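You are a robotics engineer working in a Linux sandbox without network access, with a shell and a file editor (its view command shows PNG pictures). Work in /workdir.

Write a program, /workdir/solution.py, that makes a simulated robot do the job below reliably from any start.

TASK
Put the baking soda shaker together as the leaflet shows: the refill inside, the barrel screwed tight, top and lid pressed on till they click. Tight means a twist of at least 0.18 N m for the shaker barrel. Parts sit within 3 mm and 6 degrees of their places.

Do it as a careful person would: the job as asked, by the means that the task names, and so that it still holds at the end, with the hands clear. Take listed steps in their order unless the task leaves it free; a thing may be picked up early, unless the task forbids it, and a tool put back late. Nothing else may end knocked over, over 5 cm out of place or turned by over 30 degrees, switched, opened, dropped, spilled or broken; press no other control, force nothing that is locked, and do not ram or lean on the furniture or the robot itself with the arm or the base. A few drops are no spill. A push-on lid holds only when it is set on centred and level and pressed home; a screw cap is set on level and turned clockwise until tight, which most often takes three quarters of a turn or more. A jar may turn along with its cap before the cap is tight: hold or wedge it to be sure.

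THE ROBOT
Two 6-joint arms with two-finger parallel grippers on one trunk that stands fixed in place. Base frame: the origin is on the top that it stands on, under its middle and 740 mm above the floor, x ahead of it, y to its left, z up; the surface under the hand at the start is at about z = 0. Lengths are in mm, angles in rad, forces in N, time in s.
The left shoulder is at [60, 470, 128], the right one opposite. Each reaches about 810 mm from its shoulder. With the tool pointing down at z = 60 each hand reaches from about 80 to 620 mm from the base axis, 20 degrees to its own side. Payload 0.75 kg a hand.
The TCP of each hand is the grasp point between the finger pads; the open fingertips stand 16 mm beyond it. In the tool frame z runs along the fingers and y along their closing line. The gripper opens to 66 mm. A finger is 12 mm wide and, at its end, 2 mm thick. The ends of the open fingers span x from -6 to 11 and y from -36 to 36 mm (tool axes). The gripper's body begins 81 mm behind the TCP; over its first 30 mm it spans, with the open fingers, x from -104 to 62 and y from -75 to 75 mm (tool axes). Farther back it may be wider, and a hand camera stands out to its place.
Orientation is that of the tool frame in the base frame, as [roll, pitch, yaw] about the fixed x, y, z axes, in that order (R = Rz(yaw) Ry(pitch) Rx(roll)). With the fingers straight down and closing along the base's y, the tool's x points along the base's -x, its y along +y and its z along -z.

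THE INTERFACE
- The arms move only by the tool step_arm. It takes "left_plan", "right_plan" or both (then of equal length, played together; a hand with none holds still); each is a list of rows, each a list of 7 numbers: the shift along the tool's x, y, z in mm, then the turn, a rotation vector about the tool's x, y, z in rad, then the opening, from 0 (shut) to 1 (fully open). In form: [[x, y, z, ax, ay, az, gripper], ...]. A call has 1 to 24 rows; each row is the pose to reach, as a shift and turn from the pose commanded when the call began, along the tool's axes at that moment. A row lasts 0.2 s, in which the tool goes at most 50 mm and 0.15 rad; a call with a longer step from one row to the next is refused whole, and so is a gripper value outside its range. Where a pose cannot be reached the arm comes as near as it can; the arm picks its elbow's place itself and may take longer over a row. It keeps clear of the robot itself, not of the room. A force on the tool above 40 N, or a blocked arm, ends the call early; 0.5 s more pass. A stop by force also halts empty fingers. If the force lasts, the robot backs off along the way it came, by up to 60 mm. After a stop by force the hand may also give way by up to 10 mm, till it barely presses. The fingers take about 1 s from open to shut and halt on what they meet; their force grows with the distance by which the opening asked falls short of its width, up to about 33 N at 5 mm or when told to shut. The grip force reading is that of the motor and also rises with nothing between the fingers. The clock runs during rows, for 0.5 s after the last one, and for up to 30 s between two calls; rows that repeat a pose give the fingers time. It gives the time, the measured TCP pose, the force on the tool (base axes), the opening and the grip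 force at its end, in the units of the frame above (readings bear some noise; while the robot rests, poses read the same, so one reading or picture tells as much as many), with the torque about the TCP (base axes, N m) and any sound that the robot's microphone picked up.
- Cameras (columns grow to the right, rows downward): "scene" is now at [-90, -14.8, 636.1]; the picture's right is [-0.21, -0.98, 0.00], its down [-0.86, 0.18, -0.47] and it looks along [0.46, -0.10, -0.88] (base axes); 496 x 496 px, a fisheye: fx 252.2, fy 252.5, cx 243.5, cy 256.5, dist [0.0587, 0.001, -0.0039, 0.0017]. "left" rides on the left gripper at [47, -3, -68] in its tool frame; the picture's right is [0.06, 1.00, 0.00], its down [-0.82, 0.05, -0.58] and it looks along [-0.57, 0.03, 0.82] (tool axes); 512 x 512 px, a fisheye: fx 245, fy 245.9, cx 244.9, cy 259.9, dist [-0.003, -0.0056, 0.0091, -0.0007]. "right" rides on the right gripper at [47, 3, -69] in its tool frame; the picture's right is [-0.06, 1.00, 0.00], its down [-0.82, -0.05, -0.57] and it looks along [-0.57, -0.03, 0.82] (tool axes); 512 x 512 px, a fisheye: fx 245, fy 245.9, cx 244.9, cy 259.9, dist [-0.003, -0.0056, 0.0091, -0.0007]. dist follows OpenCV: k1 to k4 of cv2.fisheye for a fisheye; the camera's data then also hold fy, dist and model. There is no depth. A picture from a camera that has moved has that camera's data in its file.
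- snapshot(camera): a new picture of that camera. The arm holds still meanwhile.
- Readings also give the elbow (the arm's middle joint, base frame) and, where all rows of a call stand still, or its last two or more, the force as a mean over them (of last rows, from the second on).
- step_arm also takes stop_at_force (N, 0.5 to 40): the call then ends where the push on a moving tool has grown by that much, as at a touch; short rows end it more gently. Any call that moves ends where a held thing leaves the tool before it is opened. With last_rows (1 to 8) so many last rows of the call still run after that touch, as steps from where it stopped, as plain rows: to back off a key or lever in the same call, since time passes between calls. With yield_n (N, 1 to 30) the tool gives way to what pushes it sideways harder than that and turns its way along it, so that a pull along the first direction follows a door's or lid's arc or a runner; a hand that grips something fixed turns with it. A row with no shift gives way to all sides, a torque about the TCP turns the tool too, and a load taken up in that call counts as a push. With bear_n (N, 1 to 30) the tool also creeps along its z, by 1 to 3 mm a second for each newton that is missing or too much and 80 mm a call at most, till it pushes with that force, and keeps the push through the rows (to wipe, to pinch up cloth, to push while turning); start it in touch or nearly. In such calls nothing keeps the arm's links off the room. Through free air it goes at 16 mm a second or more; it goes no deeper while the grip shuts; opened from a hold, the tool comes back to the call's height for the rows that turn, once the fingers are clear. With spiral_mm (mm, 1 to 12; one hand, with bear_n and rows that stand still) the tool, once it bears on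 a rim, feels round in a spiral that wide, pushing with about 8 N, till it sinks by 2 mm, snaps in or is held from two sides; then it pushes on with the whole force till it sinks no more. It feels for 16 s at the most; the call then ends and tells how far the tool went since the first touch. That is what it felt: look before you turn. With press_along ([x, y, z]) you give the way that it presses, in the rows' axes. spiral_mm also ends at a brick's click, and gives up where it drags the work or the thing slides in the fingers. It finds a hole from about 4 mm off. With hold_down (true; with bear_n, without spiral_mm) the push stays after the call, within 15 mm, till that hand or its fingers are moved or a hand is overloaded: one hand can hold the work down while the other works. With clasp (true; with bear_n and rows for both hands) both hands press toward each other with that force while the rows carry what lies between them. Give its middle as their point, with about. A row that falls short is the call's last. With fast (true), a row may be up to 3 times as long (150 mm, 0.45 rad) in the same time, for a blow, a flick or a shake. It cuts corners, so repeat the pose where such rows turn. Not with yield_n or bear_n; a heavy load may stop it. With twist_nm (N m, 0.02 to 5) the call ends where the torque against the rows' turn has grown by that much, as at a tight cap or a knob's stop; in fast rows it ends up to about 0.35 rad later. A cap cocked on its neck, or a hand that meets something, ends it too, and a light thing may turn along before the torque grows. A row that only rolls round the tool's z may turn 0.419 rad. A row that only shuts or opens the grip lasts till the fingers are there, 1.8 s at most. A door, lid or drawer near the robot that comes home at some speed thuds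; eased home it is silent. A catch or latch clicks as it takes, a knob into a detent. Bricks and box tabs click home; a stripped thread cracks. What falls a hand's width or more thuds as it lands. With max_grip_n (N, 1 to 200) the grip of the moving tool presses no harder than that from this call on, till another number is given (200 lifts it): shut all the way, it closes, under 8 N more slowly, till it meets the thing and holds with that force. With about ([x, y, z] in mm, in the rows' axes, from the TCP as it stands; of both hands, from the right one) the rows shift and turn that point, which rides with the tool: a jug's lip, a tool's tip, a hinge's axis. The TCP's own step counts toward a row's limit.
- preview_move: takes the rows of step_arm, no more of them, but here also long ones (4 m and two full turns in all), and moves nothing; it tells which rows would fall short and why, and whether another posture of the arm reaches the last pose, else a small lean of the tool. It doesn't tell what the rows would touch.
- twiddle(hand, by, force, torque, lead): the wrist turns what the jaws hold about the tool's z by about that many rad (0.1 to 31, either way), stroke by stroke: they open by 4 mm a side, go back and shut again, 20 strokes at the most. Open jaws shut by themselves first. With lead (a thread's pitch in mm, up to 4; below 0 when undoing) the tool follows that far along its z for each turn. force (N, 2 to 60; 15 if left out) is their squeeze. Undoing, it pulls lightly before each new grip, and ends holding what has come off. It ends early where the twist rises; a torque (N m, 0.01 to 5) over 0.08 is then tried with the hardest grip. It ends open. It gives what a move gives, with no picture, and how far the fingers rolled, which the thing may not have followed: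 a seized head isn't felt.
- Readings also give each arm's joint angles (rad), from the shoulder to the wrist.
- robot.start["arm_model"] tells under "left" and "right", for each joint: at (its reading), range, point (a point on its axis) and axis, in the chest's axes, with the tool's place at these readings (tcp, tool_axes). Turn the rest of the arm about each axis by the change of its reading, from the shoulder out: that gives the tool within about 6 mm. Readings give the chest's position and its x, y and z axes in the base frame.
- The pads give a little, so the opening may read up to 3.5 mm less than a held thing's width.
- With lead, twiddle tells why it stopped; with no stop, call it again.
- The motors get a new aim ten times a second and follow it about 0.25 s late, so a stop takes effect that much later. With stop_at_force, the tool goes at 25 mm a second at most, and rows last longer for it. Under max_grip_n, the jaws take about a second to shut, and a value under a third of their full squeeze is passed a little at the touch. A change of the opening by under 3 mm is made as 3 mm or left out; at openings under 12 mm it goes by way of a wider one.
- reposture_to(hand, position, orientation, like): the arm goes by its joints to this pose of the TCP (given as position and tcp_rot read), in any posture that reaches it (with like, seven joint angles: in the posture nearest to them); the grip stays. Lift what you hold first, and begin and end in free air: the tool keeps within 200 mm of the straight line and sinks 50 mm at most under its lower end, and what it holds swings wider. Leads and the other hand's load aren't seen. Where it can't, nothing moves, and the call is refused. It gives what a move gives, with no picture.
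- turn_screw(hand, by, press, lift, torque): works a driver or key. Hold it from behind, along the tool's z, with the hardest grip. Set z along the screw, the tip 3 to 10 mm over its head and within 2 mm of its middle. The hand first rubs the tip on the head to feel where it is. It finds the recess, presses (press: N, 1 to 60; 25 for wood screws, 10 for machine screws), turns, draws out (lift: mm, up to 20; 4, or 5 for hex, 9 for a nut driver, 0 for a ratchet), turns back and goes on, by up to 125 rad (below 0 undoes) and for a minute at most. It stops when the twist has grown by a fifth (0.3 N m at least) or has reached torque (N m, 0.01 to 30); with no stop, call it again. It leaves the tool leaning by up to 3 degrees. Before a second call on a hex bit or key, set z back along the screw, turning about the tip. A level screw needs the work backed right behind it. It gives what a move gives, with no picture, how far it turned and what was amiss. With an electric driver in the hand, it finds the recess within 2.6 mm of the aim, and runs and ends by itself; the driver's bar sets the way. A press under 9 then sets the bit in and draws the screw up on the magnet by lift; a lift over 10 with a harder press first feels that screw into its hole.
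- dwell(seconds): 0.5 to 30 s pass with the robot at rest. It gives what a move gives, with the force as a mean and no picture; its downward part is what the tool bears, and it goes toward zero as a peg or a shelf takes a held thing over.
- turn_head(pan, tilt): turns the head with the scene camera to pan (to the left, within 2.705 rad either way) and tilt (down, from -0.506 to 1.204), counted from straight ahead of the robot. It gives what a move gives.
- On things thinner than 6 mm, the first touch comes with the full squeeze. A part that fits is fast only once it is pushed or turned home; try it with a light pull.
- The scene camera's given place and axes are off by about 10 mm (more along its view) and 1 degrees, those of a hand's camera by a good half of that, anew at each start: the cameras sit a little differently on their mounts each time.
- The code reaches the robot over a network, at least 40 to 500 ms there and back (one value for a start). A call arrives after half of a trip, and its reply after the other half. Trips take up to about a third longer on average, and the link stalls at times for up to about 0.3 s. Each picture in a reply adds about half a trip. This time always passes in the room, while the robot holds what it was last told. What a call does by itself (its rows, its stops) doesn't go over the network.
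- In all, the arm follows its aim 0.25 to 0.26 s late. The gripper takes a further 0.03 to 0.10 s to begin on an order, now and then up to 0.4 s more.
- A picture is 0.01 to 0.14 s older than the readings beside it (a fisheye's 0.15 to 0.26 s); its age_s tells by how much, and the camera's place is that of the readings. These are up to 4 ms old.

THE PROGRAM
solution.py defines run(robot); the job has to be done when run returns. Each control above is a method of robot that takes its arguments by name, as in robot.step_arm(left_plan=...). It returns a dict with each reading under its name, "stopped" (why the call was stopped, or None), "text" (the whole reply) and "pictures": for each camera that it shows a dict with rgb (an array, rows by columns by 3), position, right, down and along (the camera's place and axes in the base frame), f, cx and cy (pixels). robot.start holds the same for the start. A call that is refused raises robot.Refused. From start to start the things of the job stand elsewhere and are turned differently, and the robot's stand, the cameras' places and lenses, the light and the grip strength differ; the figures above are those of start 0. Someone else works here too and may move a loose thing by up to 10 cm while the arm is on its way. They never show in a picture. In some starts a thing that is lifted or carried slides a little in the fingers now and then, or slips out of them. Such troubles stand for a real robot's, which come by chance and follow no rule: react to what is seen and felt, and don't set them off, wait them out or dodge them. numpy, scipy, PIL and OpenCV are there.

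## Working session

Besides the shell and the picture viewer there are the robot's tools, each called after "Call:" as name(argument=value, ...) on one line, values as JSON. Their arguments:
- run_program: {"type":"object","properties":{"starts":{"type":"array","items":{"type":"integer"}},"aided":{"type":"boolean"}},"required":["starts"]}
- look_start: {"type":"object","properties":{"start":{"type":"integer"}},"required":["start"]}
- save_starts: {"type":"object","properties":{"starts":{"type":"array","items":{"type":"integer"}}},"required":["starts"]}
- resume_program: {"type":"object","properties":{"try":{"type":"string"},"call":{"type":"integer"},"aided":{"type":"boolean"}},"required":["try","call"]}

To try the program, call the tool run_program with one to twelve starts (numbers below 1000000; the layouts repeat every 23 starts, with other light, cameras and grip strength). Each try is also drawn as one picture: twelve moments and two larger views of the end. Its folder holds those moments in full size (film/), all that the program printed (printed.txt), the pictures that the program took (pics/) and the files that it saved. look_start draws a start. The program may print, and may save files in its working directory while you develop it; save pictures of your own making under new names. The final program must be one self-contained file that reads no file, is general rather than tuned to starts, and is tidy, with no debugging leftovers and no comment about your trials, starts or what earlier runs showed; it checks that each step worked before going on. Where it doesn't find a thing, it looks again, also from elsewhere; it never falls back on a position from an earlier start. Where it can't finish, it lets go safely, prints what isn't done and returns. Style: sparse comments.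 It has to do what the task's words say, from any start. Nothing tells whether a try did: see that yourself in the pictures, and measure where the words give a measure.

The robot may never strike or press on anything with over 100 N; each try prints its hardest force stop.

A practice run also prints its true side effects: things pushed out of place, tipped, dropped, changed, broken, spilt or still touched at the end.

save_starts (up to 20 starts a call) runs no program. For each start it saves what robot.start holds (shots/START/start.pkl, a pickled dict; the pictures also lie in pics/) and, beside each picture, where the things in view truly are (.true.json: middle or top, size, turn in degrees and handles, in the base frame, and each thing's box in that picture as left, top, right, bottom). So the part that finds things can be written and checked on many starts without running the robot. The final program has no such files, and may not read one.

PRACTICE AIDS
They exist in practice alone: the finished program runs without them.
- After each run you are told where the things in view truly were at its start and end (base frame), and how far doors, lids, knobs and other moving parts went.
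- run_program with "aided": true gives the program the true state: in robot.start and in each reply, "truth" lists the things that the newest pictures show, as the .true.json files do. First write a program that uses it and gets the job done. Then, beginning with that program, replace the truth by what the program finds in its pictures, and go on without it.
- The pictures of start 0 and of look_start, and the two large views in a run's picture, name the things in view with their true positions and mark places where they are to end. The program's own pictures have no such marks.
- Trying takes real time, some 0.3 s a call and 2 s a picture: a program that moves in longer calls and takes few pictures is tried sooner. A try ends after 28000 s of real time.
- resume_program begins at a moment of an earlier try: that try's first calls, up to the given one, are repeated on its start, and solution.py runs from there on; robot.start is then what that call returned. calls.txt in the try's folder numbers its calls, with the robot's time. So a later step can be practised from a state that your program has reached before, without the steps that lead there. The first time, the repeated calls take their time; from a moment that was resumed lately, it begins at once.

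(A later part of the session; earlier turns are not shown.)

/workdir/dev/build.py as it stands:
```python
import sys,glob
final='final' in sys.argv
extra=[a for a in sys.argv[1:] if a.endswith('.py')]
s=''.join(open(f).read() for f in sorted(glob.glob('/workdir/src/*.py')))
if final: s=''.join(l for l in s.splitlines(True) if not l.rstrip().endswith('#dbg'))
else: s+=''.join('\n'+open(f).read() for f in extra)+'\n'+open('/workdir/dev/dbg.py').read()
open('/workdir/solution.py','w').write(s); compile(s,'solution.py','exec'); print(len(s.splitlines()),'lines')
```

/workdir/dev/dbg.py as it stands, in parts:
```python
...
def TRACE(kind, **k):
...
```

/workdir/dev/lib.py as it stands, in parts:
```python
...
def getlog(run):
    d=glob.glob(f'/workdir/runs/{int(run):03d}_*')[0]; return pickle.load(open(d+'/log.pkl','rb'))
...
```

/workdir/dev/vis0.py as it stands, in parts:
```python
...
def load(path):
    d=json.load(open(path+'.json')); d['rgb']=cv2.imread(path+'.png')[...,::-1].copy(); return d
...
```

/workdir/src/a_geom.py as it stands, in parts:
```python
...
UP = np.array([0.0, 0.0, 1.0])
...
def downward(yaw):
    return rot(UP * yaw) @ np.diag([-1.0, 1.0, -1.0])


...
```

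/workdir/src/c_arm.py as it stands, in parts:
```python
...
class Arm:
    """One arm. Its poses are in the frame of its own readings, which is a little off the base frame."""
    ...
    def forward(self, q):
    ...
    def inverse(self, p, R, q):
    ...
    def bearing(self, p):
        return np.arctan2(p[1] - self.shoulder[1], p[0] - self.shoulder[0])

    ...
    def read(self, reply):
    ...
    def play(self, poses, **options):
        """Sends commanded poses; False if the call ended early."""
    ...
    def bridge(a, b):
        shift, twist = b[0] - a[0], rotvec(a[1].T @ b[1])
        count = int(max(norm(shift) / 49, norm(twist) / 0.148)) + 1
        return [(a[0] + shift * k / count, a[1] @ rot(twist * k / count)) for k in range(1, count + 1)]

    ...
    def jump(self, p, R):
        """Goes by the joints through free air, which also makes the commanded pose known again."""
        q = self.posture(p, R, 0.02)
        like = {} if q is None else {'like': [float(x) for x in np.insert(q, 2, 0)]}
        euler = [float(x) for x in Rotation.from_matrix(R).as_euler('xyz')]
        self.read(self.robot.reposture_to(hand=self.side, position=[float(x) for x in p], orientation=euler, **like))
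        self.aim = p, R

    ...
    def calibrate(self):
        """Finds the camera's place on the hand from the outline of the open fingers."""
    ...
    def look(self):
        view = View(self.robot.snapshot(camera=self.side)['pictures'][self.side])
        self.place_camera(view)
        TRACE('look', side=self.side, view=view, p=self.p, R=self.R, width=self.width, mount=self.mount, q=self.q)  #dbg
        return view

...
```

View /workdir/runs/008_start19/film.png

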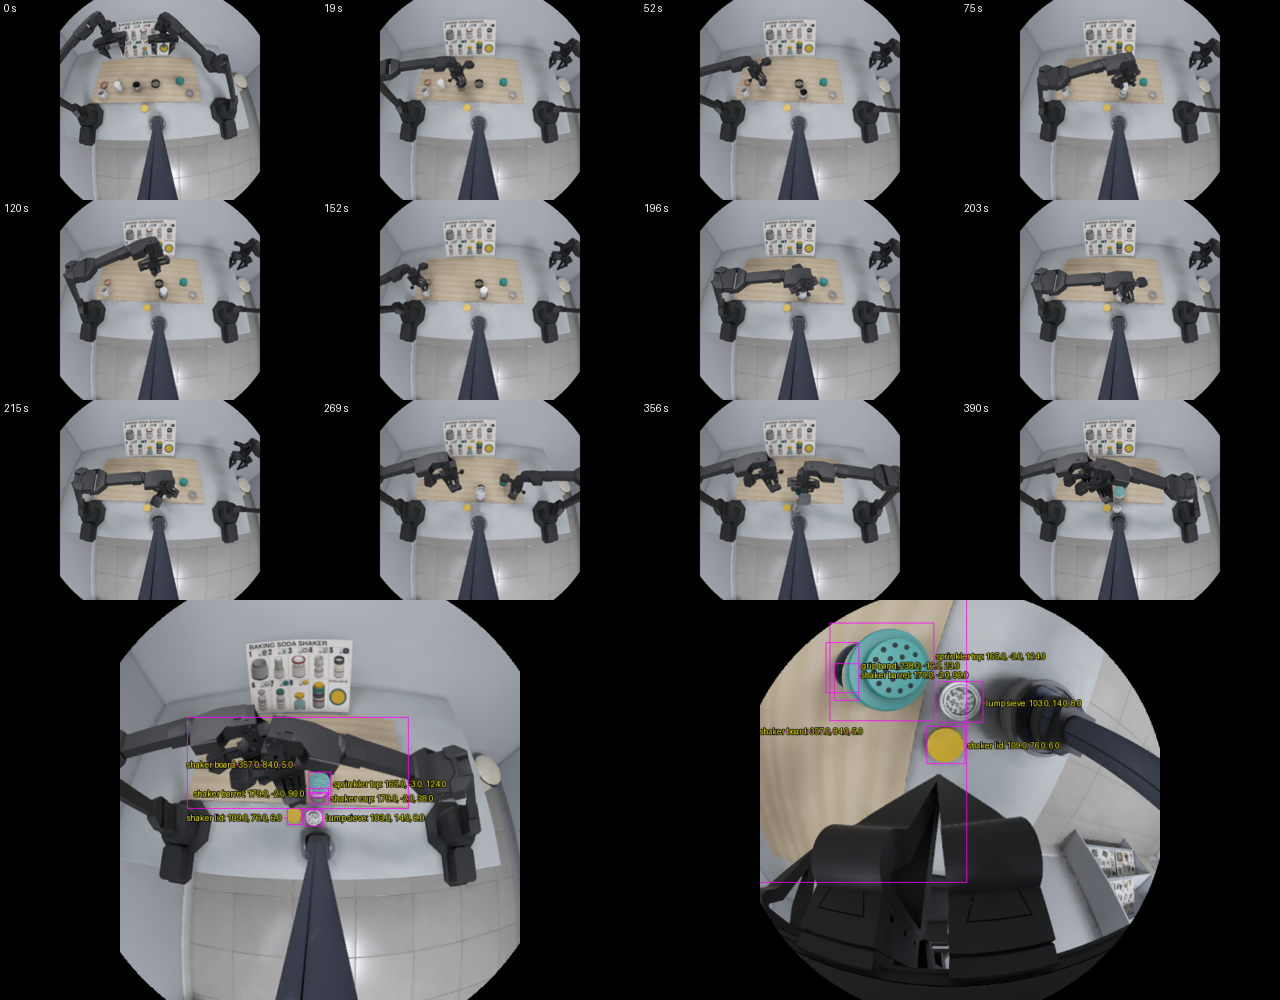

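```bash
cd /workdir; cat > /tmp/mv.py <<'E'
import sys; sys.path.insert(0,'/workdir/dev')
from lib import *
log=getlog(sys.argv[1])
for e in log:
    if e['kind']=='move' and int(sys.argv[2])<=e['call']<=int(sys.argv[3]):
        f=lambda x:' '.join('%6.1f'%(1000*a) for a in x)
        print('%3d %s'%(e['call'],e['side'][0]),'want',f(np.clip(e['want']-e['start'],-.0999,.9999)),'| err',f(e['got']-e['want']),'| cmd-got',f(e['cmd']-e['got']),'|',e['err'])
E
python3 /tmp/mv.py 8 0 135; python3 - <<'E'
import pickle; s=pickle.load(open('/workdir/shots/19/start.pkl','rb')); print(s['arm_model']['left'])
E
```

```text
  7 l want  999.9  508.7  -99.9    3.5  -99.9   -2.3 | err   -1.8   20.7   13.9    0.3   -8.6   -5.1 | cmd-got    4.3   -9.7  -20.9   -1.3   10.6    2.6 | [  0.3   0.8 -12.3]
  8 l want    1.8   26.9  150.7   -0.3  -99.9    5.1 | err   -0.8   -5.1   -2.0   -3.8    7.2    8.1 | cmd-got    5.1   -4.5   -4.9    2.5   -0.6   -0.5 | [0.5 1.2 2.6]
 10 l want    9.9  -36.0  161.1  -74.9  -99.9   37.8 | err    2.7   -2.5   -0.5    3.1    1.7   -2.1 | cmd-got    2.4  -24.1   -4.5   -2.6   -2.3    1.5 | [-1.4 -0.7  1. ]
 11 l want   -2.7    2.5    0.5   -3.1   -1.7    2.1 | err   -3.9    1.6    2.6    0.5   -5.3    0.1 | cmd-got    1.3   -3.6   -7.0   -3.1    3.0    1.4 | [ 1.3  0.6 -1.3]
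 12 l want    3.9   -1.6   -2.6   -0.5    5.3   -0.1 | err    0.5    4.5  -13.5   -1.9    7.6   -4.1 | cmd-got    5.8  -30.2   -5.0   -1.2   -0.6    5.5 | [ 1.5 -2.3  2. ]
 14 l want   -3.5  107.6  -69.2   10.5   72.6   -1.0 | err    1.3   -4.5   10.8   -5.3   -9.3   -1.0 | cmd-got   -0.5   -3.7  -15.8    4.2    8.7    1.5 | [-0.4  1.5 -1.1]
 15 l want   -1.3    4.5  -10.8    5.3    9.3    1.0 | err   -1.9   -1.3    0.9    3.0    2.4   -0.6 | cmd-got    1.4   -2.4  -16.8    1.2    6.3    7.1 | [-0.2  0.8  0.2]
 19 l want    5.5  -54.8  -83.3    3.7  138.2   -4.2 | err    2.9   -1.0    5.2    0.4    3.1    4.6 | cmd-got    3.5  -23.4  -22.0    0.9    3.2   -2.5 | [-2.1  1.3 -1. ]
 21 l want    0.0  -50.7  -99.9    2.7  212.2  -13.3 | err    2.0   -1.3    1.8    0.0   -1.4    2.1 | cmd-got    1.5  -22.0  -23.8    0.8    4.6   -4.6 | [-0.8 -0.2 -0. ]
 22 l want  225.1  424.5  -99.9   44.7  201.3  -31.0 | err   12.1   -2.1   12.5   -4.3   -9.3    3.6 | cmd-got   -8.6    2.1  -36.3    5.1   13.8   -8.1 | [-5.2 -1.1 -2.6]
 23 l want  -12.1   22.6  270.8    4.0  -99.9    1.1 | err  -12.4   -1.9   -2.1    0.8    8.9   -3.0 | cmd-got   -1.2    4.0  -20.2    4.3    0.9   -0.2 | [5.6 2.8 1.6]
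 24 l want   12.4    1.9    2.1   -0.8   -8.9    3.0 | err    3.1    9.8   -3.3    1.8    3.4   -2.6 | cmd-got    0.7   -5.7  -17.0    0.5   -2.5    2.5 | [-1.9 -0.3 -4. ]
 25 l want   -3.1   -9.8    3.3   -1.8   -3.4    2.6 | err   -2.3    9.8   -4.4   -0.2    1.5   -1.6 | cmd-got   -2.0  -37.6  -12.5    0.7   -4.0    4.0 | [ 1.3 -0.1 -3.7]
 28 l want    1.5  -34.7  -99.9    0.4  144.0   -0.8 | err   -1.4   22.8  -24.6    0.2   22.8   -1.8 | cmd-got    4.4  -60.3   -1.9   -0.6  -22.8    0.8 | [ 0.9 -0.6 -4.3]
 30 l want    0.0    6.8  -99.9   -0.2  238.5   -3.7 | err   -0.9    5.3  -19.1   -0.1    2.8    1.0 | cmd-got    5.3  -43.7   17.2   -0.5  -25.6   -0.2 | [ 1.2 -2.5  2.9]
 31 l want  -99.9  -99.9  999.9   15.8  -99.9   -4.1 | err   16.0  -26.0    3.3  -15.9   12.9   16.3 | cmd-got  -15.7  -39.7   27.9   17.3  -42.5  -16.5 | [-4.4  2.7  6.6]
 32 l want  -16.0   60.1  109.8   15.9  -99.9  -16.3 | err    0.0    3.2    9.7   -1.6   -1.9    8.4 | cmd-got  -15.7  -20.9   18.2   18.9  -40.6  -25.0 | [-1.4  2.  -3.7]
 34 l want    6.1   79.7   16.2  -61.0  -46.9   21.6 | err    1.3   -4.9    5.3    3.5   -7.4   -0.4 | cmd-got  -12.0  -16.1   12.9   13.4  -33.2  -19.6 | [-0.9 -0.6 -0.1]
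 35 l want   -1.3    4.9   -5.3   -3.5    7.4    0.4 | err   -4.5    2.6   -1.4    3.2   -3.5   -6.3 | cmd-got  -12.5  -18.6    0.3   10.2  -25.8  -13.3 | [ 1.2 -0.3 -0.5]
 36 l want    4.5   -2.6    1.4   -3.2    3.5    6.3 | err   -4.9   -4.3    0.2   -0.8    1.9   -3.6 | cmd-got   -2.6  -36.3   14.1   11.0  -27.7   -9.8 | [0.9 1.4 1.2]
 38 l want   16.1   29.0   65.4  -23.4  -99.9   30.6 | err   -1.3    1.8    2.3   -0.2    5.0   -0.9 | cmd-got   -1.3  -16.1   11.7   11.2  -36.6   -8.8 | [-0.9  1.7 -1.1]
 39 l want    1.3   -1.8   -2.3    0.2   -5.0    0.9 | err    4.2   -4.1   -0.7   -4.0   -1.5    6.8 | cmd-got   -5.6  -34.0   -1.5   15.2  -35.1  -15.6 | [ 0.1 -1.   1.4]
 40 l want   -4.2    4.1    0.7    4.0    1.5   -6.8 | err   -5.0    3.4    6.1    1.4   -1.0   -8.0 | cmd-got   -5.5  -15.4    6.3   13.8  -30.1  -12.7 | [-0.5  2.4 -2.6]
 44 l want    5.8  -61.8  -96.6    5.6  158.3   -8.2 | err    2.6    2.9   -7.5   -4.2    0.8    0.8 | cmd-got   -3.1  -40.3   -0.1   18.0  -30.9  -13.5 | [ 1.5 -1.6  1.3]
 46 l want   -0.0  -52.1  -99.9    3.6  210.3  -17.3 | err    4.6    5.8  -14.3    4.9    5.1   -5.3 | cmd-got   -7.7  -46.1   14.2   13.2  -36.0   -8.2 | [ 0.1 -3.7  2.4]
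 47 l want  374.8  746.8  -99.9   -1.0  292.3  999.9 | err   -5.2   14.2    3.0   10.8   -6.0   -7.1 | cmd-got    2.0  -38.3   11.2    0.3  -30.0    3.8 | [ 1.  -1.3 -8.2]
 48 l want    5.2  -27.9  115.7   -9.7  -98.7   15.0 | err   -2.2    4.7    8.6    0.4    2.0   -4.0 | cmd-got    4.3  -65.0   16.5   -0.1  -36.0    7.8 | [ 0.4  2.1 -4.8]
 49 l want    2.2   -4.7   -8.6   -0.4   -2.0    4.0 | err    1.2   -0.3   -2.8   -1.4   -4.5    8.0 | cmd-got    3.1  -64.7    5.4    1.4  -31.5   -0.2 | [ 0.2 -1.5  1. ]
 51 l want   78.2   71.1  -67.5   26.7   51.8   80.0 | err   -2.7  -25.1   30.3    1.1  -18.4   -4.0 | cmd-got    5.8  -17.7  -24.9    0.8   -9.1    3.8 | [0.5 2.8 3.8]
 52 l want    2.7   25.1  -30.3   -1.1   18.4    4.0 | err   -2.5    1.1    3.5    1.4   -5.4   -3.6 | cmd-got    8.3  -18.8  -28.4   -2.5   -3.7    7.4 | [ 1.1 -0.1 -1.7]
 53 l want    2.5   -1.1   -3.5   -1.4    5.4    3.6 | err    4.4    0.4   -8.2    1.9    7.4    2.8 | cmd-got    3.9  -41.1  -20.2   -4.4  -11.1    4.7 | [-2.5 -0.7  2.2]
 55 l want   -0.8   24.2  -21.2  -13.6    2.1   -2.0 | err    0.6    3.4   -0.4    0.2    0.7   -0.6 | cmd-got   -1.7  -22.5  -19.8   -4.6  -11.8    0.2 | [-0.3 -0.1 -1.6]
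 56 l want   -0.6   -3.4    0.5   -0.2   -0.7    0.6 | err   -0.8    4.1   -9.0   -2.3    3.9   -1.7 | cmd-got   -0.9  -48.7  -10.8   -2.4  -19.7    2.0 | [ 1.1 -0.7  0.5]
 57 l want    0.8   -4.1    9.0    2.3   -3.9    1.7 | err    0.6    3.2   -2.0   -2.0   -2.0    1.1 | cmd-got    3.5  -51.9   -3.7   -0.4  -17.7    4.1 | [ 0.3 -0.8 -1.1]
 59 l want    4.4   -9.5    7.9   -7.8   -3.7    3.5 | err   -1.9    8.1   -3.5    4.3    1.9   -1.0 | cmd-got    5.3  -60.0   -0.3   -6.7  -19.6    5.1 | [ 0.2 -0.3 -3.2]
 60 l want    1.9   -8.1    3.5   -4.3   -1.9    1.0 | err   -1.6    9.7   -7.4    3.1    7.6   -0.9 | cmd-got    7.0  -69.7    7.1   -9.8  -27.2    6.1 | [ 0.2  0.1 -2.8]
 61 l want    1.6   -9.7    7.4   -3.1   -7.6    0.9 | err    1.7   -7.0    3.4   -5.9   -1.1    2.9 | cmd-got    5.3  -62.7    3.8   -3.8  -26.2    3.1 | [0.2 0.6 2.7]
 63 l want    0.7   15.3   -0.7    0.2   -3.3    1.7 | err    1.5   -7.1   -8.4   -0.4   -4.8    2.2 | cmd-got    3.8  -33.6   -1.8   -3.5  -21.4    0.9 | [-0.1 -2.5  5.9]
 66 l want    5.6   51.8  -99.9   -2.6  166.7   -8.2 | err   -2.3    7.2  -18.4    1.1    8.0    2.0 | cmd-got    6.1  -40.8   16.6   -4.9  -25.4   -6.1 | [ 1.2 -0.9  1.5]
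 68 l want  -99.9  -99.9  999.9   80.8  -99.9  -99.9 | err   28.6  -42.0   14.3  -37.9    3.5   29.2 | cmd-got  -27.5  -20.8   16.3   35.0  -28.9  -35.3 | [-6.2  2.2  6.5]
 69 l want  -28.6  194.5  263.9   37.8  -99.9  -28.9 | err   -8.7  -11.4    6.1   -6.4   12.3    4.3 | cmd-got  -18.7   12.6   10.2   41.4  -45.2  -39.6 | [-2.9  4.3  1.4]
 70 l want    8.7   11.4   -6.1    6.4  -12.3   -4.3 | err   -3.4    4.7   -3.2   -2.3    2.7    0.4 | cmd-got  -10.4    7.9   -0.6   43.7  -47.9  -40.0 | [ 0.7  1.1 -0.4]
 72 l want   29.2   76.0   36.0  -61.6  -87.1   65.9 | err   -6.8  -13.3   14.3   10.4   -3.2   -9.2 | cmd-got   -3.5   21.2   -0.9   31.3  -44.7  -25.8 | [-3.7  1.3  0.1]
 73 l want    6.8   13.3  -14.3  -10.4    3.2    9.2 | err    1.8   11.2   -7.3   -3.4   -2.4    7.5 | cmd-got   -5.3   10.0   -7.6   34.7  -38.3  -33.3 | [ 2.3 -0.7 -1.2]
 74 l want   -1.8  -11.2    7.3    3.4    2.4   -7.5 | err   -4.2   -3.5   -0.2   -2.1   -1.6  -10.6 | cmd-got   -6.1   -8.5    6.7   38.8  -36.8  -27.6 | [1.1 1.1 1. ]
 76 l want    1.9   45.9    9.8   12.1  -41.4    4.4 | err    1.4    2.8   -1.3   -7.0    6.5    9.9 | cmd-got   -2.5   10.7    7.9   45.8  -47.3  -32.5 | [-0.7  1.  -0.3]
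 77 l want   -1.4   -2.8    1.3    7.0   -6.5   -9.9 | err   -1.3   -8.5    1.9    2.2    2.0   -0.3 | cmd-got   -6.2   -2.8    6.0   43.6  -49.3  -37.2 | [-0.3  0.1  1.8]
 78 l want    1.3    8.5   -1.9   -2.2   -2.0    0.3 | err   -2.3   -0.5    2.8    6.4   -5.7  -10.9 | cmd-got    1.1   19.7  -10.8   35.2  -43.6  -26.3 | [-0.1 -0.4 -0.5]
 82 l want    4.4  -99.9  -74.3    6.1  178.0   -5.8 | err   10.9    0.4   -6.0    0.3   -5.1    1.7 | cmd-got   -9.8   -2.7   -4.8   37.0  -34.5  -33.0 | [ 2.2 -3.8  1.3]
 84 l want   -0.0  -99.9  -99.9    5.9  434.8  -18.0 | err    2.0   25.0  -14.7    8.6   -3.6  -13.1 | cmd-got  -11.8  -27.7    9.9   28.4  -30.9  -20.0 | [ 4.8 -4.  -2.4]
 86 l want  895.4  868.4  -99.9  -48.5  345.2  999.9 | err   -9.5   30.3   -0.1   23.1   -3.1  -18.1 | cmd-got   -0.2  -36.0   10.0    5.3  -27.8    3.2 | [  1.1  -2.  -15.5]
 87 l want    9.5  -30.3    0.1  -23.1    3.1   18.1 | err   -2.8    4.7   -5.0    1.0    4.3    0.9 | cmd-got    2.5  -62.7   15.0    2.3  -32.1    2.3 | [ 1.2  0.3 -0.9]
 89 l want   89.2  -21.9  100.7   40.3  -99.9   98.7 | err    2.0   -6.3   14.9    1.6   -8.4    4.2 | cmd-got    0.5  -56.4    9.1    2.8  -27.7   -1.9 | [-1.6  0.8 -1.2]
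 90 l want   -2.0    6.3  -14.9   -1.6    8.4   -4.2 | err   -1.0   -3.1   -7.7    2.0   -1.8    1.4 | cmd-got   -3.5  -31.3    2.8   -1.2  -21.9   -8.3 | [ 0.5 -1.5  3.8]
 91 l want    1.0    3.1    7.7   -2.0    1.8   -1.4 | err   -0.6   -0.9   -0.4    1.2    1.2   -2.9 | cmd-got    2.2  -30.4   17.2   -2.5  -23.2   -5.4 | [0.  0.2 0.6]
 93 l want  -15.3    2.8  294.4    4.8  -99.9   -6.8 | err    1.3  -44.8  -21.7    3.6   25.5   -8.7 | cmd-got   -4.1   14.4   38.9   -4.1  -52.7    3.3 | [-0.8 -2.1 29. ]
 96 l want   -3.4   45.4   18.6   -1.2  -52.4   -0.8 | err    0.4  -48.1  -12.4    0.4   17.1   -3.7 | cmd-got   -4.4   62.6   51.3   -6.5  -69.8    7.0 | [ 0.1 -1.2 28.1]
 99 l want   -4.6   51.6   30.3    6.3  -50.1   -1.9 | err    0.3  -61.9   -8.4   -1.3   10.3   -7.5 | cmd-got   -4.7  124.5   59.7   -3.2  -80.1   14.5 | [ 0.7 -2.1 34.1]
102 l want    2.5  -50.7  -99.9    0.3  189.4   -0.9 | err  -18.2   13.1  -45.2    1.4  -19.1    9.5 | cmd-got   18.4   89.4   90.9   -6.3  -57.0    5.0 | [12.6 -9.3  8.8]
104 l want  -99.9  -99.9  999.9   16.0   22.6  -99.9 | err  -96.0  -16.4   71.2  102.9  -25.2 -108.3 | cmd-got  109.4  105.8   33.7 -109.2  -31.7  113.3 | [-11.5   2.6 -17.1]
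105 l want   96.0   72.1  122.5  -99.9  -99.9  108.3 | err   41.6   -6.4   -1.8    6.9   -0.9   12.4 | cmd-got   72.8  134.2   35.5 -116.0  -34.8  105.9 | [-4.2 -8.   1.7]
106 l want  -41.6    6.4    1.8   -6.9    0.9  -12.4 | err   -2.3    2.9    2.4    3.8   -2.2   -4.5 | cmd-got   70.1  131.3   33.1 -119.8  -28.6  105.3 | [-0.4 -0.1 -1.2]
108 l want    6.7   86.9   37.2  -62.0  -76.5   33.9 | err   21.9   -1.7   -3.1    0.6   -0.1   14.4 | cmd-got   53.2  133.0   36.2 -120.4  -32.5   95.9 | [-1.1 -4.3  1.1]
109 l want  -21.9    1.7    3.1   -0.6    0.1  -14.4 | err   -0.7    5.7    3.8    0.3   -5.7   -9.7 | cmd-got   48.9  127.4   32.4 -120.7  -26.8  100.6 | [-0.3  0.2 -2.1]
110 l want    0.7   -5.7   -3.8   -0.3    5.7    9.7 | err  -17.0   -7.2   -4.4    2.5   -5.8  -13.0 | cmd-got   71.0  112.5   22.8 -123.2  -20.9  118.6 | [3.7 0.9 2.4]
112 l want   14.0   71.6   63.9   -4.5  -99.9   17.4 | err   23.2   -1.5    5.5    4.6    4.0    4.1 | cmd-got   47.8  136.1   31.3 -127.8  -28.9  114.5 | [-4.8 -2.9 -1. ]
113 l want  -23.2    1.5   -5.5   -4.6   -4.0   -4.1 | err   -3.5    7.4   -5.9    4.0    2.1   -2.2 | cmd-got   46.3  128.7   23.2 -131.8  -31.0  111.7 | [ 1.  -0.6  0. ]
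117 l want   10.3  -84.7  -99.9    5.6  191.1   -1.4 | err  -19.8    3.1   -2.2  -12.2  -11.7    2.0 | cmd-got   71.2  103.6   25.4 -117.6  -15.3  109.6 | [ 5.5  3.7 -0. ]
119 l want    0.0  -82.9  -99.9    4.0  391.6  -24.2 | err  -60.1    7.2    4.1   -7.7  -17.3  -15.2 | cmd-got  131.3   96.3   21.3 -109.9    2.0  124.8 | [ 8.5 10.4 -2.7]
120 l want  798.6  929.4  -99.9   20.0   95.3  999.9 | err  121.0   14.3  -86.8 -123.4   64.9  125.4 | cmd-got   10.3  104.0  108.1   11.5  -62.8    4.4 | [-31.6 -11.7  21.5]
121 l want  -99.9  -14.3   86.8  123.4  -64.9  -99.9 | err  -11.5   -7.1   20.3   15.1   -8.6    3.8 | cmd-got   16.8   89.1  101.8   -1.6  -58.2   -4.4 | [ 1.6  3.  -2.9]
122 l want   11.5    7.1  -20.4  -15.1    8.6   -3.8 | err    3.9   -6.4   -1.4    1.2   -3.6    0.0 | cmd-got   17.9  117.5   89.2   -4.8  -50.6   -4.5 | [-1.9 -1.   3.4]
123 l want   -3.9    6.4    1.4   -1.2    3.6   -0.0 | err   -0.6   -4.3    7.3    0.1   -0.5   -6.6 | cmd-got   13.5  121.8   95.9   -5.0  -50.0    2.1 | [-0.2  1.5 -0.2]
125 l want   84.1   85.6  -54.1  -38.6  -55.1   80.8 | err    6.9   -5.8    4.4  -13.8    4.2    3.7 | cmd-got   11.6  127.6   77.5    8.8  -58.2   -1.6 | [-1.1  1.7  1.8]
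126 l want   -6.9    5.8   -4.4   13.8   -4.2   -3.7 | err   -3.7    5.4   -8.7   -1.1    1.3   -4.2 | cmd-got   10.3  122.2   86.1   12.0  -59.5   -2.4 | [ 2.3 -1.  -0. ]
127 l want    3.7   -5.4    8.7    1.1   -1.3    4.2 | err   -1.7    6.0   -9.7    3.0    1.5   -0.8 | cmd-got   17.0   94.1  109.8    8.9  -61.0    3.4 | [ 0.6 -1.6 -0.1]
129 l want  -13.2   21.5  255.0  -15.7  -99.9   12.9 | err   -4.2  -43.0   13.8   -3.4  -10.1    3.2 | cmd-got   16.3  159.2   96.0   10.3  -51.0    0.2 | [ 2.5  1.4 17.5]
130 l want    4.2   43.0  -13.8    3.4   10.1   -3.2 | err   -1.5   -4.1   -5.7   -1.5    2.5   -3.0 | cmd-got   22.8  163.2   87.7   13.9  -49.4   -1.7 | [ 1.3 -0.8  3.8]
131 l want    1.5    4.1    5.7    1.5   -2.5    3.0 | err   -2.2   -3.9   -5.5    0.4    1.6    1.1 | cmd-got   25.0  167.1  107.1   13.4  -55.0    2.2 | [ 1.3 -0.9  3.6]
133 l want   29.4   39.5  -45.2  -63.1   61.6   40.2 | err    3.4   -9.1   -3.4   -2.9   -7.1    0.8 | cmd-got   21.6  176.2   96.5   14.3  -43.9    1.4 | [-0.6 -2.8  5.6]
134 l want   -3.4    9.1    3.4    2.9    7.1   -0.8 | err   -3.0   -8.5   -2.2   -4.2    1.5    1.8 | cmd-got   19.6  184.7  112.8   20.6  -45.3   -5.4 | [2.4 0.1 5. ]
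135 l want    3.0    8.5    2.2    4.2   -1.5   -1.8 | err   -3.2   -8.0   -2.6   -4.8    2.1    1.6 | cmd-got   27.8  192.8  115.4   25.4  -51.5   -6.9 | [2.6 0.2 4.9]
{'at': [0.86464, 0.06091, 0.0, 1.25489, 0.0007, 1.83923, 0.86062], 'range': [[-3.05433, 3.05433], [-1.81514, 1.22173], [0.0, 0.0], [0.03491, 3.10669], [-3.05433, 3.05433], [-1.8326, 2.19911], [-3.05433, 3.05433]], 'point': [[60.0, 470.0, -48.0], [60.0, 470.0, 0.0], [60.0, 470.0, 0.0], [110.4, 410.9, 295.9], [236.0, 263.6, 346.3], [298.8, 190.0, 371.5], [297.8, 191.0, 266.8]], 'axis': [[0.0, 0.0, -1.0], [0.7609, 0.6489, 0.0], [0.0, 0.0, 0.0], [0.7609, 0.6489, 0.0], [-0.6279, 0.7363, -0.2522], [0.761, 0.6488, -0.0006], [0.0092, -0.0099, 0.9999]], 'slides': [False, False, False, False, False, False, False], 'tcp': [297.0, 192.0, 171.8], 'tool_axes': [[-1.0, 0.0034, 0.0085], [0.0035, 0.9999, 0.0098], [-0.0084, 0.0099, -0.9999]]}
```

```bash
cd /workdir; cat > /tmp/r4.py <<'E'
import sys; sys.path.insert(0,'/workdir/dev')
from lib import *
log=pickle.load(open('runs/004_start19/log.pkl','rb'))
st=pickle.load(open('shots/19/start.pkl','rb'))
class Rb: start=st
a=Arm(Rb,'left')
f=lambda x:' '.join('%6.1f'%(1000*a) for a in x)
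q0=None
for l in log[2:]:
    if l[1]!='left': continue
    a.read(l[4]); qc=a.inverse(l[2],l[3],a.q)
    if q0 is None: q0=qc
    print(l[2],'cmd',f(qc-q0),'| got',f(a.q-q0),'|',a.p-l[2],a.force)
E
python3 /tmp/r4.py | cut -c1-170; grep -o "stopped in row.*" runs/008*/printed.txt | cut -c1-330 | sort | uniq -c; grep "  < " runs/008*/printed.txt | grep -v "stopped in row\|out of reach" | sed 's/^\[[^]]*\]//' | cut -c1-300 | sort | uniq -c
```

```text
[230.  20. 170.] cmd    0.0    0.0    0.0    0.0    0.0    0.0 | got   -1.5    3.2   18.1   -0.5   -0.4   -5.1 | [-0.5  3.6 -6.9] [-3.3 10.8 -2.8]
[230.  20. 170.] cmd   -0.0    0.0   -0.0    0.0    0.0   -0.0 | got   -1.3    3.9   16.9   -0.5    0.0   -5.0 | [-0.5  3.4 -6.9] [-3.8  9.3 -1.5]
[230.  20. 170.] cmd   -0.0    0.0   -0.0    0.0    0.0   -0.0 | got   -1.3    5.2   14.9   -0.5    0.8   -5.0 | [-0.4  3.1 -6.9] [-4.6  8.2 -1.6]
[230.  20. 170.] cmd   -0.0    0.0   -0.0   -0.0    0.0   -0.0 | got   -1.6    4.9   14.9    0.2   -0.9   -4.2 | [-0.3  2.8 -6.8] [-3.6  7.  -0.8]
[231.  20. 170.] cmd   -1.9    1.4   -2.3   -0.0    0.9   -1.9 | got   -1.7    5.4   14.1    0.2   -0.6   -4.4 | [-1.2  2.7 -6.8] [-3.   6.2  0.1]
[232.  20. 170.] cmd   -3.9    2.9   -4.6   -0.0    1.7   -3.9 | got   -1.7    5.4   14.1    0.3   -0.6   -3.4 | [-2.2  2.7 -6.8] [-1.8  5.2 -0.7]
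[233.  20. 170.] cmd   -5.8    4.3   -6.9   -0.0    2.6   -5.8 | got   -3.1    6.0   13.1    0.2   -0.2   -4.8 | [-2.5  2.8 -6.8] [-3.4  9.9 -3.5]
[234.  20. 170.] cmd   -7.8    5.8   -9.2   -0.0    3.5   -7.8 | got   -4.1    6.7   11.0    0.2    1.2   -5.8 | [-3.   2.8 -6.5] [-4.7 10.7 -1.9]
[235.  20. 170.] cmd   -9.7    7.2  -11.6   -0.0    4.4   -9.7 | got   -4.2    7.2   10.2    0.2    1.5   -5.9 | [-3.9  2.7 -6.5] [-4.8  9.  -2.8]
[236.  20. 170.] cmd  -11.6    8.7  -14.0   -0.0    5.3  -11.6 | got   -5.7    6.5    8.6   -0.2   -0.6   -7.3 | [-3.9  2.3 -5.7] [-5.3 11.4 -3.5]
[237.  20. 170.] cmd  -13.5   10.2  -16.3   -0.0    6.2  -13.5 | got   -7.0   12.2   -0.8   -0.3    3.2   -8.6 | [-3.8  1.2 -5.6] [-5.4 12.5 -3. ]
[238.  20. 170.] cmd  -15.5   11.7  -18.8   -0.0    7.1  -15.5 | got  -11.8   12.8   -1.1   -0.3    2.9  -11.4 | [-2.6  1.9 -5.8] [-4.3 10.7 -2. ]
[237.  20. 170.] cmd  -13.5   10.2  -16.3   -0.0    6.2  -13.5 | got  -11.6   15.7   -6.2    0.1    4.1  -11.1 | [-1.4  1.  -5.7] [-3.5 12.5 -5. ]
[236.  20. 170.] cmd  -11.6    8.7  -14.0   -0.0    5.3  -11.6 | got  -11.6   16.0   -7.1    0.1    4.6  -11.0 | [-0.4  0.9 -5.6] [-3.8  8.9 -3.2]
[235.  20. 170.] cmd   -9.7    7.2  -11.6   -0.0    4.4   -9.7 | got  -11.6   16.1   -6.8    0.1    4.3  -11.0 | [ 0.6  0.9 -5.7] [0.2 3.2 0.6]
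[234.  20. 170.] cmd   -7.8    5.8   -9.2   -0.0    3.5   -7.8 | got   -8.9   15.8   -6.4    0.1    4.1  -10.6 | [ 0.4  0.5 -5.7] [ 1.2 -0.6  1.8]
[233.  20. 170.] cmd   -5.8    4.3   -6.9   -0.0    2.6   -5.8 | got   -7.1   16.2   -5.3   -0.2    3.6   -7.7 | [ 0.6  0.3 -6.2] [ 0.6 -0.2  0.6]
[232.  20. 170.] cmd   -3.9    2.9   -4.6   -0.0    1.7   -3.9 | got   -6.6   16.4   -2.9    0.9    3.6   -8.3 | [ 1.   0.6 -7. ] [ 1.8 -4.6  3.5]
[231.  20. 170.] cmd   -1.9    1.4   -2.3   -0.0    0.9   -1.9 | got   -4.4   15.6   -0.9    0.9    2.5   -6.0 | [ 0.9  0.4 -7.2] [ 1.3 -4.6  2.1]
[230.  20. 170.] cmd   -0.0   -0.0   -0.0   -0.0    0.0    0.0 | got   -2.4   15.8   -1.0    1.0    2.3   -2.0 | [ 1.   0.  -7.3] [ 1.7 -4.1  3.3]
[229.  20. 170.] cmd    1.9   -1.4    2.3    0.0   -0.9    1.9 | got   -1.8   16.7    0.8    0.3    1.4   -1.4 | [ 1.8  0.1 -8.3] [ 2.5 -5.9  3.2]
[228.  20. 170.] cmd    3.9   -2.8    4.5    0.0   -1.7    3.9 | got    0.1   16.4    5.2    0.8    1.8   -0.4 | [ 1.5  0.7 -9.4] [ 2.  -5.3  1.8]
[227.  20. 170.] cmd    5.8   -4.2    6.7    0.0   -2.5    5.8 | got    2.5   15.3   11.9    0.5   -2.9    2.0 | [  1.3   0.8 -10.9] [ 3.3 -7.5  2.3]
[226.  20. 170.] cmd    7.8   -5.6    9.0    0.0   -3.4    7.8 | got    3.9   15.8   15.8    0.7   -5.1    3.3 | [  1.5   0.9 -12.3] [  4.6 -10.3   3.5]
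[227.  20. 170.] cmd    5.8   -4.2    6.7    0.0   -2.5    5.8 | got    4.3   15.6   16.8    0.8   -5.9    3.7 | [  0.3   0.9 -12.5] [ 2.2 -4.3  0.5]
[228.  20. 170.] cmd    3.9   -2.8    4.5    0.0   -1.7    3.9 | got    4.3   15.6   16.5    0.8   -5.6    3.7 | [ -0.7   0.9 -12.4] [ 0.3 -3.7 -0.7]
[229.  20. 170.] cmd    1.9   -1.4    2.3    0.0   -0.9    1.9 | got    4.3   15.5   16.2    0.8   -5.2    3.7 | [ -1.7   0.9 -12.3] [ 2.4 -4.4  0.6]
[230.  20. 170.] cmd   -0.0   -0.0    0.0    0.0   -0.0   -0.0 | got    2.3   15.3   16.3    0.7   -5.1    0.5 | [ -1.8   1.3 -12.2] [-0.9  3.  -3.5]
[231.  20. 170.] cmd   -1.9    1.4   -2.3   -0.0    0.9   -1.9 | got    0.1   15.6   15.8    0.6   -4.9   -0.4 | [ -1.8   1.6 -12.2] [-1.   4.3 -2.6]
[232.  20. 170.] cmd   -3.9    2.9   -4.6   -0.0    1.7   -3.9 | got   -0.5   15.4   11.5    0.4   -2.5   -1.1 | [ -2.3   1.3 -10.8] [-3.3  7.  -3.3]
[232.  21. 170.] cmd   -4.6   -0.9    1.4   -0.0   -0.5   -4.6 | got   -2.9   14.5   11.5    0.3   -1.7   -4.6 | [ -1.3   0.9 -10.4] [ 0.7 -1.6 -0.7]
[232.  22. 170.] cmd   -5.4   -4.6    7.4   -0.0   -2.8   -5.4 | got   -3.5   16.0   12.2    0.5   -1.6   -5.3 | [ -1.1   0.1 -11.3] [ 4.1 -9.7  2.7]
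[232.  23. 170.] cmd   -6.1   -8.3   13.3   -0.0   -5.0   -6.1 | got   -3.8   14.1   23.7    0.9   -6.8   -5.6 | [ -1.6   0.5 -13.8] [  3.4 -12.3   1.5]
[232.  24. 170.] cmd   -6.9  -12.0   19.3   -0.0   -7.2   -6.9 | got   -4.1   14.9   25.0    0.9   -8.9   -5.9 | [ -1.4  -0.6 -14.6] [  3.8 -11.6   2.5]
[232.  25. 170.] cmd   -7.6  -15.7   25.1   -0.0   -9.4   -7.6 | got   -3.7   13.8   32.3    1.0   -9.7   -5.6 | [ -2.1  -0.3 -16.2] [  5.8 -14.7   2.4]
[232.  26. 170.] cmd   -8.4  -19.4   30.9   -0.0  -11.6   -8.4 | got   -5.6   12.3   35.8    0.6  -10.7   -7.5 | [ -1.4  -0.4 -16.5] [  5.4 -15.4   2.1]
[232.  27. 170.] cmd   -9.1  -23.0   36.7   -0.0  -13.7   -9.2 | got   -6.8    8.6   42.1    0.5  -13.3   -8.7 | [ -1.2  -0.3 -16.6] [  4.1 -15.3   2.6]
[232.  28. 170.] cmd   -9.9  -26.7   42.5   -0.0  -15.8   -9.9 | got   -9.1    4.9   48.3    1.2  -17.7  -11.0 | [ -0.5  -0.4 -16.7] [  5.8 -14.9   2. ]
[232.  27. 170.] cmd   -9.1  -23.0   36.7   -0.0  -13.7   -9.2 | got   -9.5    4.3   49.6    1.2  -18.4  -11.4 | [ -0.4   0.8 -16.8] [  5.9 -15.9   1.9]
[232.  26. 170.] cmd   -8.4  -19.4   30.9   -0.0  -11.6   -8.4 | got   -9.5    4.3   49.0    1.2  -17.8  -11.4 | [ -0.4   1.8 -16.6] [ 0.8 -2.5 -1.4]
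[232.  25. 170.] cmd   -7.6  -15.7   25.1   -0.0   -9.4   -7.6 | got   -9.5    4.1   47.8    1.5  -17.4  -11.4 | [ -0.4   2.6 -16.2] [-0.5  1.7 -3.3]
[232.  24. 170.] cmd   -6.9  -12.0   19.3   -0.0   -7.2   -6.9 | got   -8.4    4.4   38.3   -0.3  -14.2  -10.1 | [  0.    2.2 -13.5] [-2.4  5.5 -4.1]
[232.  23. 170.] cmd   -6.1   -8.3   13.3   -0.0   -5.0   -6.1 | got   -9.1    4.9   31.7    2.0  -11.5  -10.9 | [  0.2   2.3 -11.8] [-2.9  6.2 -4.3]
[232.  22. 170.] cmd   -5.4   -4.6    7.4   -0.0   -2.8   -5.4 | got   -8.9    3.4   25.3    2.0   -9.1   -8.6 | [ 0.4  2.5 -9.2] [-3.4  9.2 -4.3]
[232.  21. 170.] cmd   -4.6   -0.9    1.4   -0.0   -0.5   -4.6 | got   -8.8    3.8   24.4    2.0   -8.5   -8.5 | [ 0.4  3.4 -9.1] [-3.9  9.2 -3.6]
[232.  20. 170.] cmd   -3.9    2.9   -4.6   -0.0    1.7   -3.9 | got   -5.7    4.3   18.9    1.6   -8.0   -7.4 | [-0.5  2.9 -7.7] [-4.6 12.2 -4.1]
[232.  19. 170.] cmd   -3.1    6.6  -10.6   -0.0    4.0   -3.1 | got   -5.6    9.6    8.7    1.7   -3.1   -5.1 | [-0.1  2.6 -7.2] [-4.9 12.3 -2.7]
[232.  18. 170.] cmd   -2.4   10.4  -16.7   -0.0    6.3   -2.4 | got   -5.6    9.6    8.4    2.0   -3.7   -5.1 | [-0.1  3.4 -7.1] [-3.8 12.  -3.4]
[232.  17. 170.] cmd   -1.7   14.2  -22.9   -0.0    8.7   -1.7 | got   -5.0   16.0   -2.3    2.0    0.6   -4.5 | [ 0.2  2.8 -7. ] [-4.3 11.5 -5.2]
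[232.  16. 170.] cmd   -0.9   18.0  -29.1   -0.0   11.0   -0.9 | got   -2.8   20.3  -10.0    2.1    4.0   -2.3 | [-0.4  2.4 -6.8] [-4.  12.4 -4.4]
[232.  17. 170.] cmd   -1.7   14.2  -22.9   -0.0    8.7   -1.7 | got   -2.7   20.7  -10.7    2.1    4.2   -2.2 | [-0.4  1.3 -6.8] [-3.6  9.  -2.7]
[232.  18. 170.] cmd   -2.4   10.4  -16.7   -0.0    6.3   -2.4 | got   -2.7   20.7  -10.7    2.1    4.2   -2.2 | [-0.4  0.3 -6.8] [-0.7  2.4  1.2]
[232.  19. 170.] cmd   -3.1    6.6  -10.6   -0.0    4.0   -3.1 | got   -2.5   20.6   -9.2    1.7    3.7   -3.0 | [-0.5 -0.5 -7.2] [ 2.2 -5.8  2.5]
[232.  20. 170.] cmd   -3.9    2.9   -4.6   -0.0    1.7   -3.9 | got   -2.0   20.1    0.1    1.1    2.3   -1.7 | [-1.2  0.  -9.7] [ 4.  -8.1  3.6]
[232.  21. 170.] cmd   -4.6   -0.9    1.4   -0.0   -0.5   -4.6 | got   -2.5   21.0    0.4    2.2    3.7   -3.3 | [ -1.3  -0.7 -10.2] [ 3.3 -9.4  2.9]
[232.  22. 170.] cmd   -5.4   -4.6    7.4   -0.0   -2.8   -5.4 | got   -2.7   19.2    8.6    2.0    0.4   -4.5 | [ -1.6  -0.6 -11.8] [  3.6 -11.7   3. ]
[232.   22.  171.5] cmd   -5.4   -4.7    2.6   -0.0    2.2   -5.4 | got   -2.8   18.9    9.2    2.1    0.1   -3.4 | [ -1.6  -0.5 -13.3] [ 3.1 -8.7 -0.4]
[232.  22. 173.] cmd   -5.4   -4.8   -2.3   -0.0    7.1   -5.4 | got   -2.8   18.9    8.9    2.1    0.4   -3.4 | [ -1.6  -0.5 -14.7] [ 2.2 -5.5 -1.3]
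[232.   22.  174.5] cmd   -5.4   -4.8   -7.3   -0.0   12.1   -5.4 | got   -2.4   19.4    7.1    0.7    5.4   -2.0 | [ -1.7   0.1 -15.9] [ 0.1 -0.5 -4.2]
[232.  22. 176.] cmd   -5.4   -4.8  -12.3   -0.0   17.1   -5.4 | got   -2.4   19.5    1.6    1.9   13.4   -2.0 | [ -2.1   0.4 -15.8] [-1.1  1.8 -5.4]
[232.   22.  177.5] cmd   -5.4   -4.8  -17.3   -0.0   22.1   -5.4 | got   -2.3   18.3   -4.5    0.7   18.1   -2.9 | [ -1.8   0.2 -14.9] [-1.1  2.  -4.6]
[232.  22. 179.] cmd   -5.4   -4.8  -22.4   -0.0   27.1   -5.4 | got   -2.5   19.3   -8.6    1.8   23.9   -2.2 | [ -2.    0.4 -15.6] [-0.8  1.5 -4.7]
[232.   22.  180.5] cmd   -5.4   -4.7  -27.5   -0.0   32.2   -5.3 | got   -2.4   18.6  -11.3    1.8   27.2   -4.2 | [ -2.1   0.5 -16. ] [-1.2  1.7 -4.3]
[232.  22. 182.] cmd   -5.4   -4.6  -32.7   -0.0   37.3   -5.3 | got   -3.0   16.7  -15.6    0.6   30.8   -4.7 | [ -1.6   0.6 -15.3] [-1.4  2.  -4.6]
[232.   22.  180.5] cmd   -5.4   -4.7  -27.5   -0.0   32.2   -5.3 | got   -3.7   17.3  -17.8    0.6   32.5   -5.5 | [ -1.2   0.6 -13.4] [-0.6  0.2 -3. ]
[232.  22. 179.] cmd   -5.4   -4.8  -22.4   -0.0   27.1   -5.4 | got   -3.9   17.4  -18.7    0.6   33.2   -5.7 | [ -1.1   0.6 -11.7] [ 1.3 -4.9  1.2]
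[232.   22.  177.5] cmd   -5.4   -4.8  -17.3   -0.0   22.1   -5.4 | got   -4.4   16.1  -14.0    1.2   22.6   -6.1 | [ -0.6  -0.4 -11. ] [ 2.9 -9.1  3.6]
[232.  22. 176.] cmd   -5.4   -4.8  -12.3   -0.0   17.1   -5.4 | got   -4.3   16.5  -13.4    1.0   19.4   -6.0 | [-0.4 -0.9 -9.9] [ 3.5 -8.3  2.5]
[232.   22.  174.5] cmd   -5.4   -4.8   -7.3   -0.0   12.1   -5.4 | got   -5.2   16.8   -8.3    2.8   14.6   -6.9 | [ -0.4  -0.8 -10.1] [ 4.2 -8.8  3.7]
[232.  22. 173.] cmd   -5.4   -4.8   -2.3   -0.0    7.1   -5.4 | got   -4.8   15.7   -5.8    1.7   10.7   -6.4 | [-0.3 -1.  -8.8] [ 1.9 -6.3  2.4]
[232.   22.  171.5] cmd   -5.4   -4.7    2.6   -0.0    2.2   -5.4 | got   -5.1   16.7    1.4    2.1    7.0   -6.8 | [-0.5 -0.3 -9.9] [ 3.5 -8.9  2.9]
[232.  22. 170.] cmd   -5.4   -4.6    7.4   -0.0   -2.8   -5.4 | got   -4.6   15.9    3.3    1.4    2.4   -6.3 | [-0.4 -0.8 -8.6] [ 3.3 -8.6  4.1]
[232.   22.  168.5] cmd   -5.4   -4.5   12.2   -0.0   -7.7   -5.4 | got   -5.4   15.9   17.9    1.4   -7.0   -7.1 | [ -0.5   0.5 -11.5] [  3.7 -10.7   3.2]
[232.  22. 167.] cmd   -5.4   -4.3   17.0   -0.0  -12.6   -5.4 | got   -4.7   14.4   29.8    1.4  -17.3   -6.5 | [ -1.    0.9 -12.8] [  4.  -11.    3.1]
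[232.   22.  165.5] cmd   -5.4   -4.2   21.7   -0.0  -17.5   -5.4 | got   -4.9   15.8   33.2    1.6  -19.9   -6.8 | [ -1.    1.1 -13. ] [  3.3 -11.8   2.9]
[232.  22. 164.] cmd   -5.4   -3.9   26.3   -0.0  -22.4   -5.4 | got   -4.9   15.9   34.7    1.4  -23.7   -6.7 | [ -0.8   0.7 -12. ] [  3.4 -10.2   2.9]
[232.   22.  165.5] cmd   -5.4   -4.2   21.7   -0.0  -17.5   -5.4 | got   -4.7   14.9   36.6    1.4  -24.6   -6.5 | [ -1.    0.9 -13.6] [  3.4 -10.3   2.3]
[232.  22. 167.] cmd   -5.4   -4.3   17.0   -0.0  -12.6   -5.4 | got   -4.8   14.6   37.2    1.4  -24.8   -6.6 | [ -1.    1.  -15.1] [ 2.7 -6.2 -0.7]
[232.   22.  168.5] cmd   -5.4   -4.5   12.2   -0.0   -7.7   -5.4 | got   -4.8   13.2   37.2    1.3  -20.3   -6.6 | [ -1.3   1.9 -15.9] [-1.3  3.3 -4.9]
[232.  22. 170.] cmd   -5.4   -4.6    7.4   -0.0   -2.8   -5.4 | got   -5.1   12.7   34.6    1.3  -17.2   -6.9 | [ -1.2   2.  -16.4] [-1.3  3.9 -5.7]
[232.   22.  171.5] cmd   -5.4   -4.7    2.6   -0.0    2.2   -5.4 | got   -4.8   13.3   26.9    1.3  -10.2   -6.6 | [ -1.2   1.7 -15.9] [-2.   3.8 -4.8]
[232.  22. 173.] cmd   -5.4   -4.8   -2.3   -0.0    7.1   -5.4 | got   -4.7   12.5   23.3    1.3   -5.7   -6.5 | [ -1.3   1.8 -15.9] [-1.3  3.5 -5. ]
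[232.  22. 173.] cmd   -5.4   -4.8   -2.3   -0.0    7.1   -5.4 | got   -4.8   12.9   21.2    1.3   -4.1   -6.6 | [ -1.2   1.7 -15.5] [-1.6  2.7 -3.7]
[232.  22. 173.] cmd   -5.4   -4.8   -2.3   -0.0    7.1   -5.4 | got   -4.9   12.5   20.9    1.6   -4.2   -6.7 | [ -1.2   1.6 -15.2] [ 0.6 -1.1 -2. ]
      1 stopped in row 2 (left hand): the force on the tool passed its limit at 53 N (the readings are from after the stop); the commanded pose is now the measured one ['stops so far: 1, the hardest at 53 N', 'stopped in row 2 (left hand): the force on the tool passed its limit at 53 N (the readings are from after the stop); the command
      1 stopped in row 3 (left hand): the force on the tool passed its limit at 50 N (the readings are from after the stop); the commanded pose is now the measured one ['stops so far: 2, the hardest at 53 N', 'stopped in row 3 (left hand): the force on the tool passed its limit at 50 N (the readings are from after the stop); the command
      1 stopped in row 9 (left hand): the force on the tool changed by as much as was asked; the commanded pose now lies on the row's line, as far along as the tool got ["stopped in row 9 (left hand): the force on the tool changed by as much as was asked; the commanded pose now lies on the row's line, as far along as the tool got"]
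      1    < step_arm None ['heard: thud', 'stops so far: 2, the hardest at 53 N']
      1    < step_arm None ['stops so far: 1, the hardest at 53 N']
    106    < step_arm None ['stops so far: 2, the hardest at 53 N']
```

```bash
cd /workdir; cat > dev/e5.py <<'E'
def run(robot):
    L, Rr = Arm(robot, 'left'), Arm(robot, 'right')
    L.calibrate()
    Rr.jump(np.array([300, -470, 230.]), downward(0.0))
    p = np.array([262., 5, 150]); R = downward(L.bearing(p) + 1.8)
    L.jump(p + 40 * UP, R)
    p = np.array([280., 0, 95])
    L.play(L.bridge(L.aim, (p, R)) * 1 + [(p, R)])
    q = L.inverse(p, R, L.q)
    for j, step, n in ((4, 2, 6), (3, 2, 6), (2, 4, 8), (1, 5, 9), (0, 2, 7)):
        for k, sign in enumerate([1] * n + [-1] * (n + 3) + [1] * 3):
            q = q + np.eye(6)[j] * sign * step / 1000
            L.play([L.forward(q)[:2]])
            TRACE('step', j=j, cmd=q, got=L.q, p=L.p, F=L.force, raw=L.reply['left_joint angles'])
            if k % 2: L.look()
E
python3 dev/build.py dev/e5.py
```

```text
612 lines
```

Call:
run_program(starts=[19], aided=true)

```text
start 19: the program ran to its end; ended at 123 s after 157 calls; force stops 0; side effects: none; picture: runs/009_start19/film.png
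truly, at the start (base frame, mm): shaker cup middle [254.0, 125.0, 38.0], turned 15.0 degrees; baking soda refill middle [256.0, 251.0, 50.0], turned 135.0 degrees; shaker seal middle [306.0, 396.0, 13.0], turned -92.0 degrees; grip band middle [280.0, 0.0, 23.0], turned -22.0 degrees; lump sieve middle [197.0, -228.0, 17.0], turned 31.0 degrees; shaker barrel middle [218.0, 374.0, 38.0], turned -32.0 degrees; sprinkler top middle [298.0, -173.0, 25.0], turned 11.0 degrees; shaker lid middle [109.0, 76.0, 6.0], turned -167.0 degrees; shaker board middle [357.0, 84.0, 5.0], turned -92.0 degrees; shaker leaflet middle [677.0, 80.0, 133.0], turned -90.0 degrees
truly, at the end (base frame, mm): shaker cup middle [254.0, 125.0, 38.0], turned 15.0 degrees; baking soda refill middle [256.0, 251.0, 50.0], turned 135.0 degrees; shaker seal middle [306.0, 396.0, 13.0], turned -92.0 degrees; grip band middle [207.0, -56.0, 23.0], turned -21.0 degrees; lump sieve middle [197.0, -228.0, 17.0], turned 31.0 degrees; shaker barrel middle [218.0, 374.0, 38.0], turned -32.0 degrees; sprinkler top middle [298.0, -173.0, 25.0], turned 11.0 degrees; shaker lid middle [109.0, 76.0, 6.0], turned -167.0 degrees; shaker board middle [357.0, 84.0, 5.0], turned -92.0 degrees; shaker leaflet middle [677.0, 80.0, 133.0], turned -90.0 degrees
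real 95 cpu 2
```

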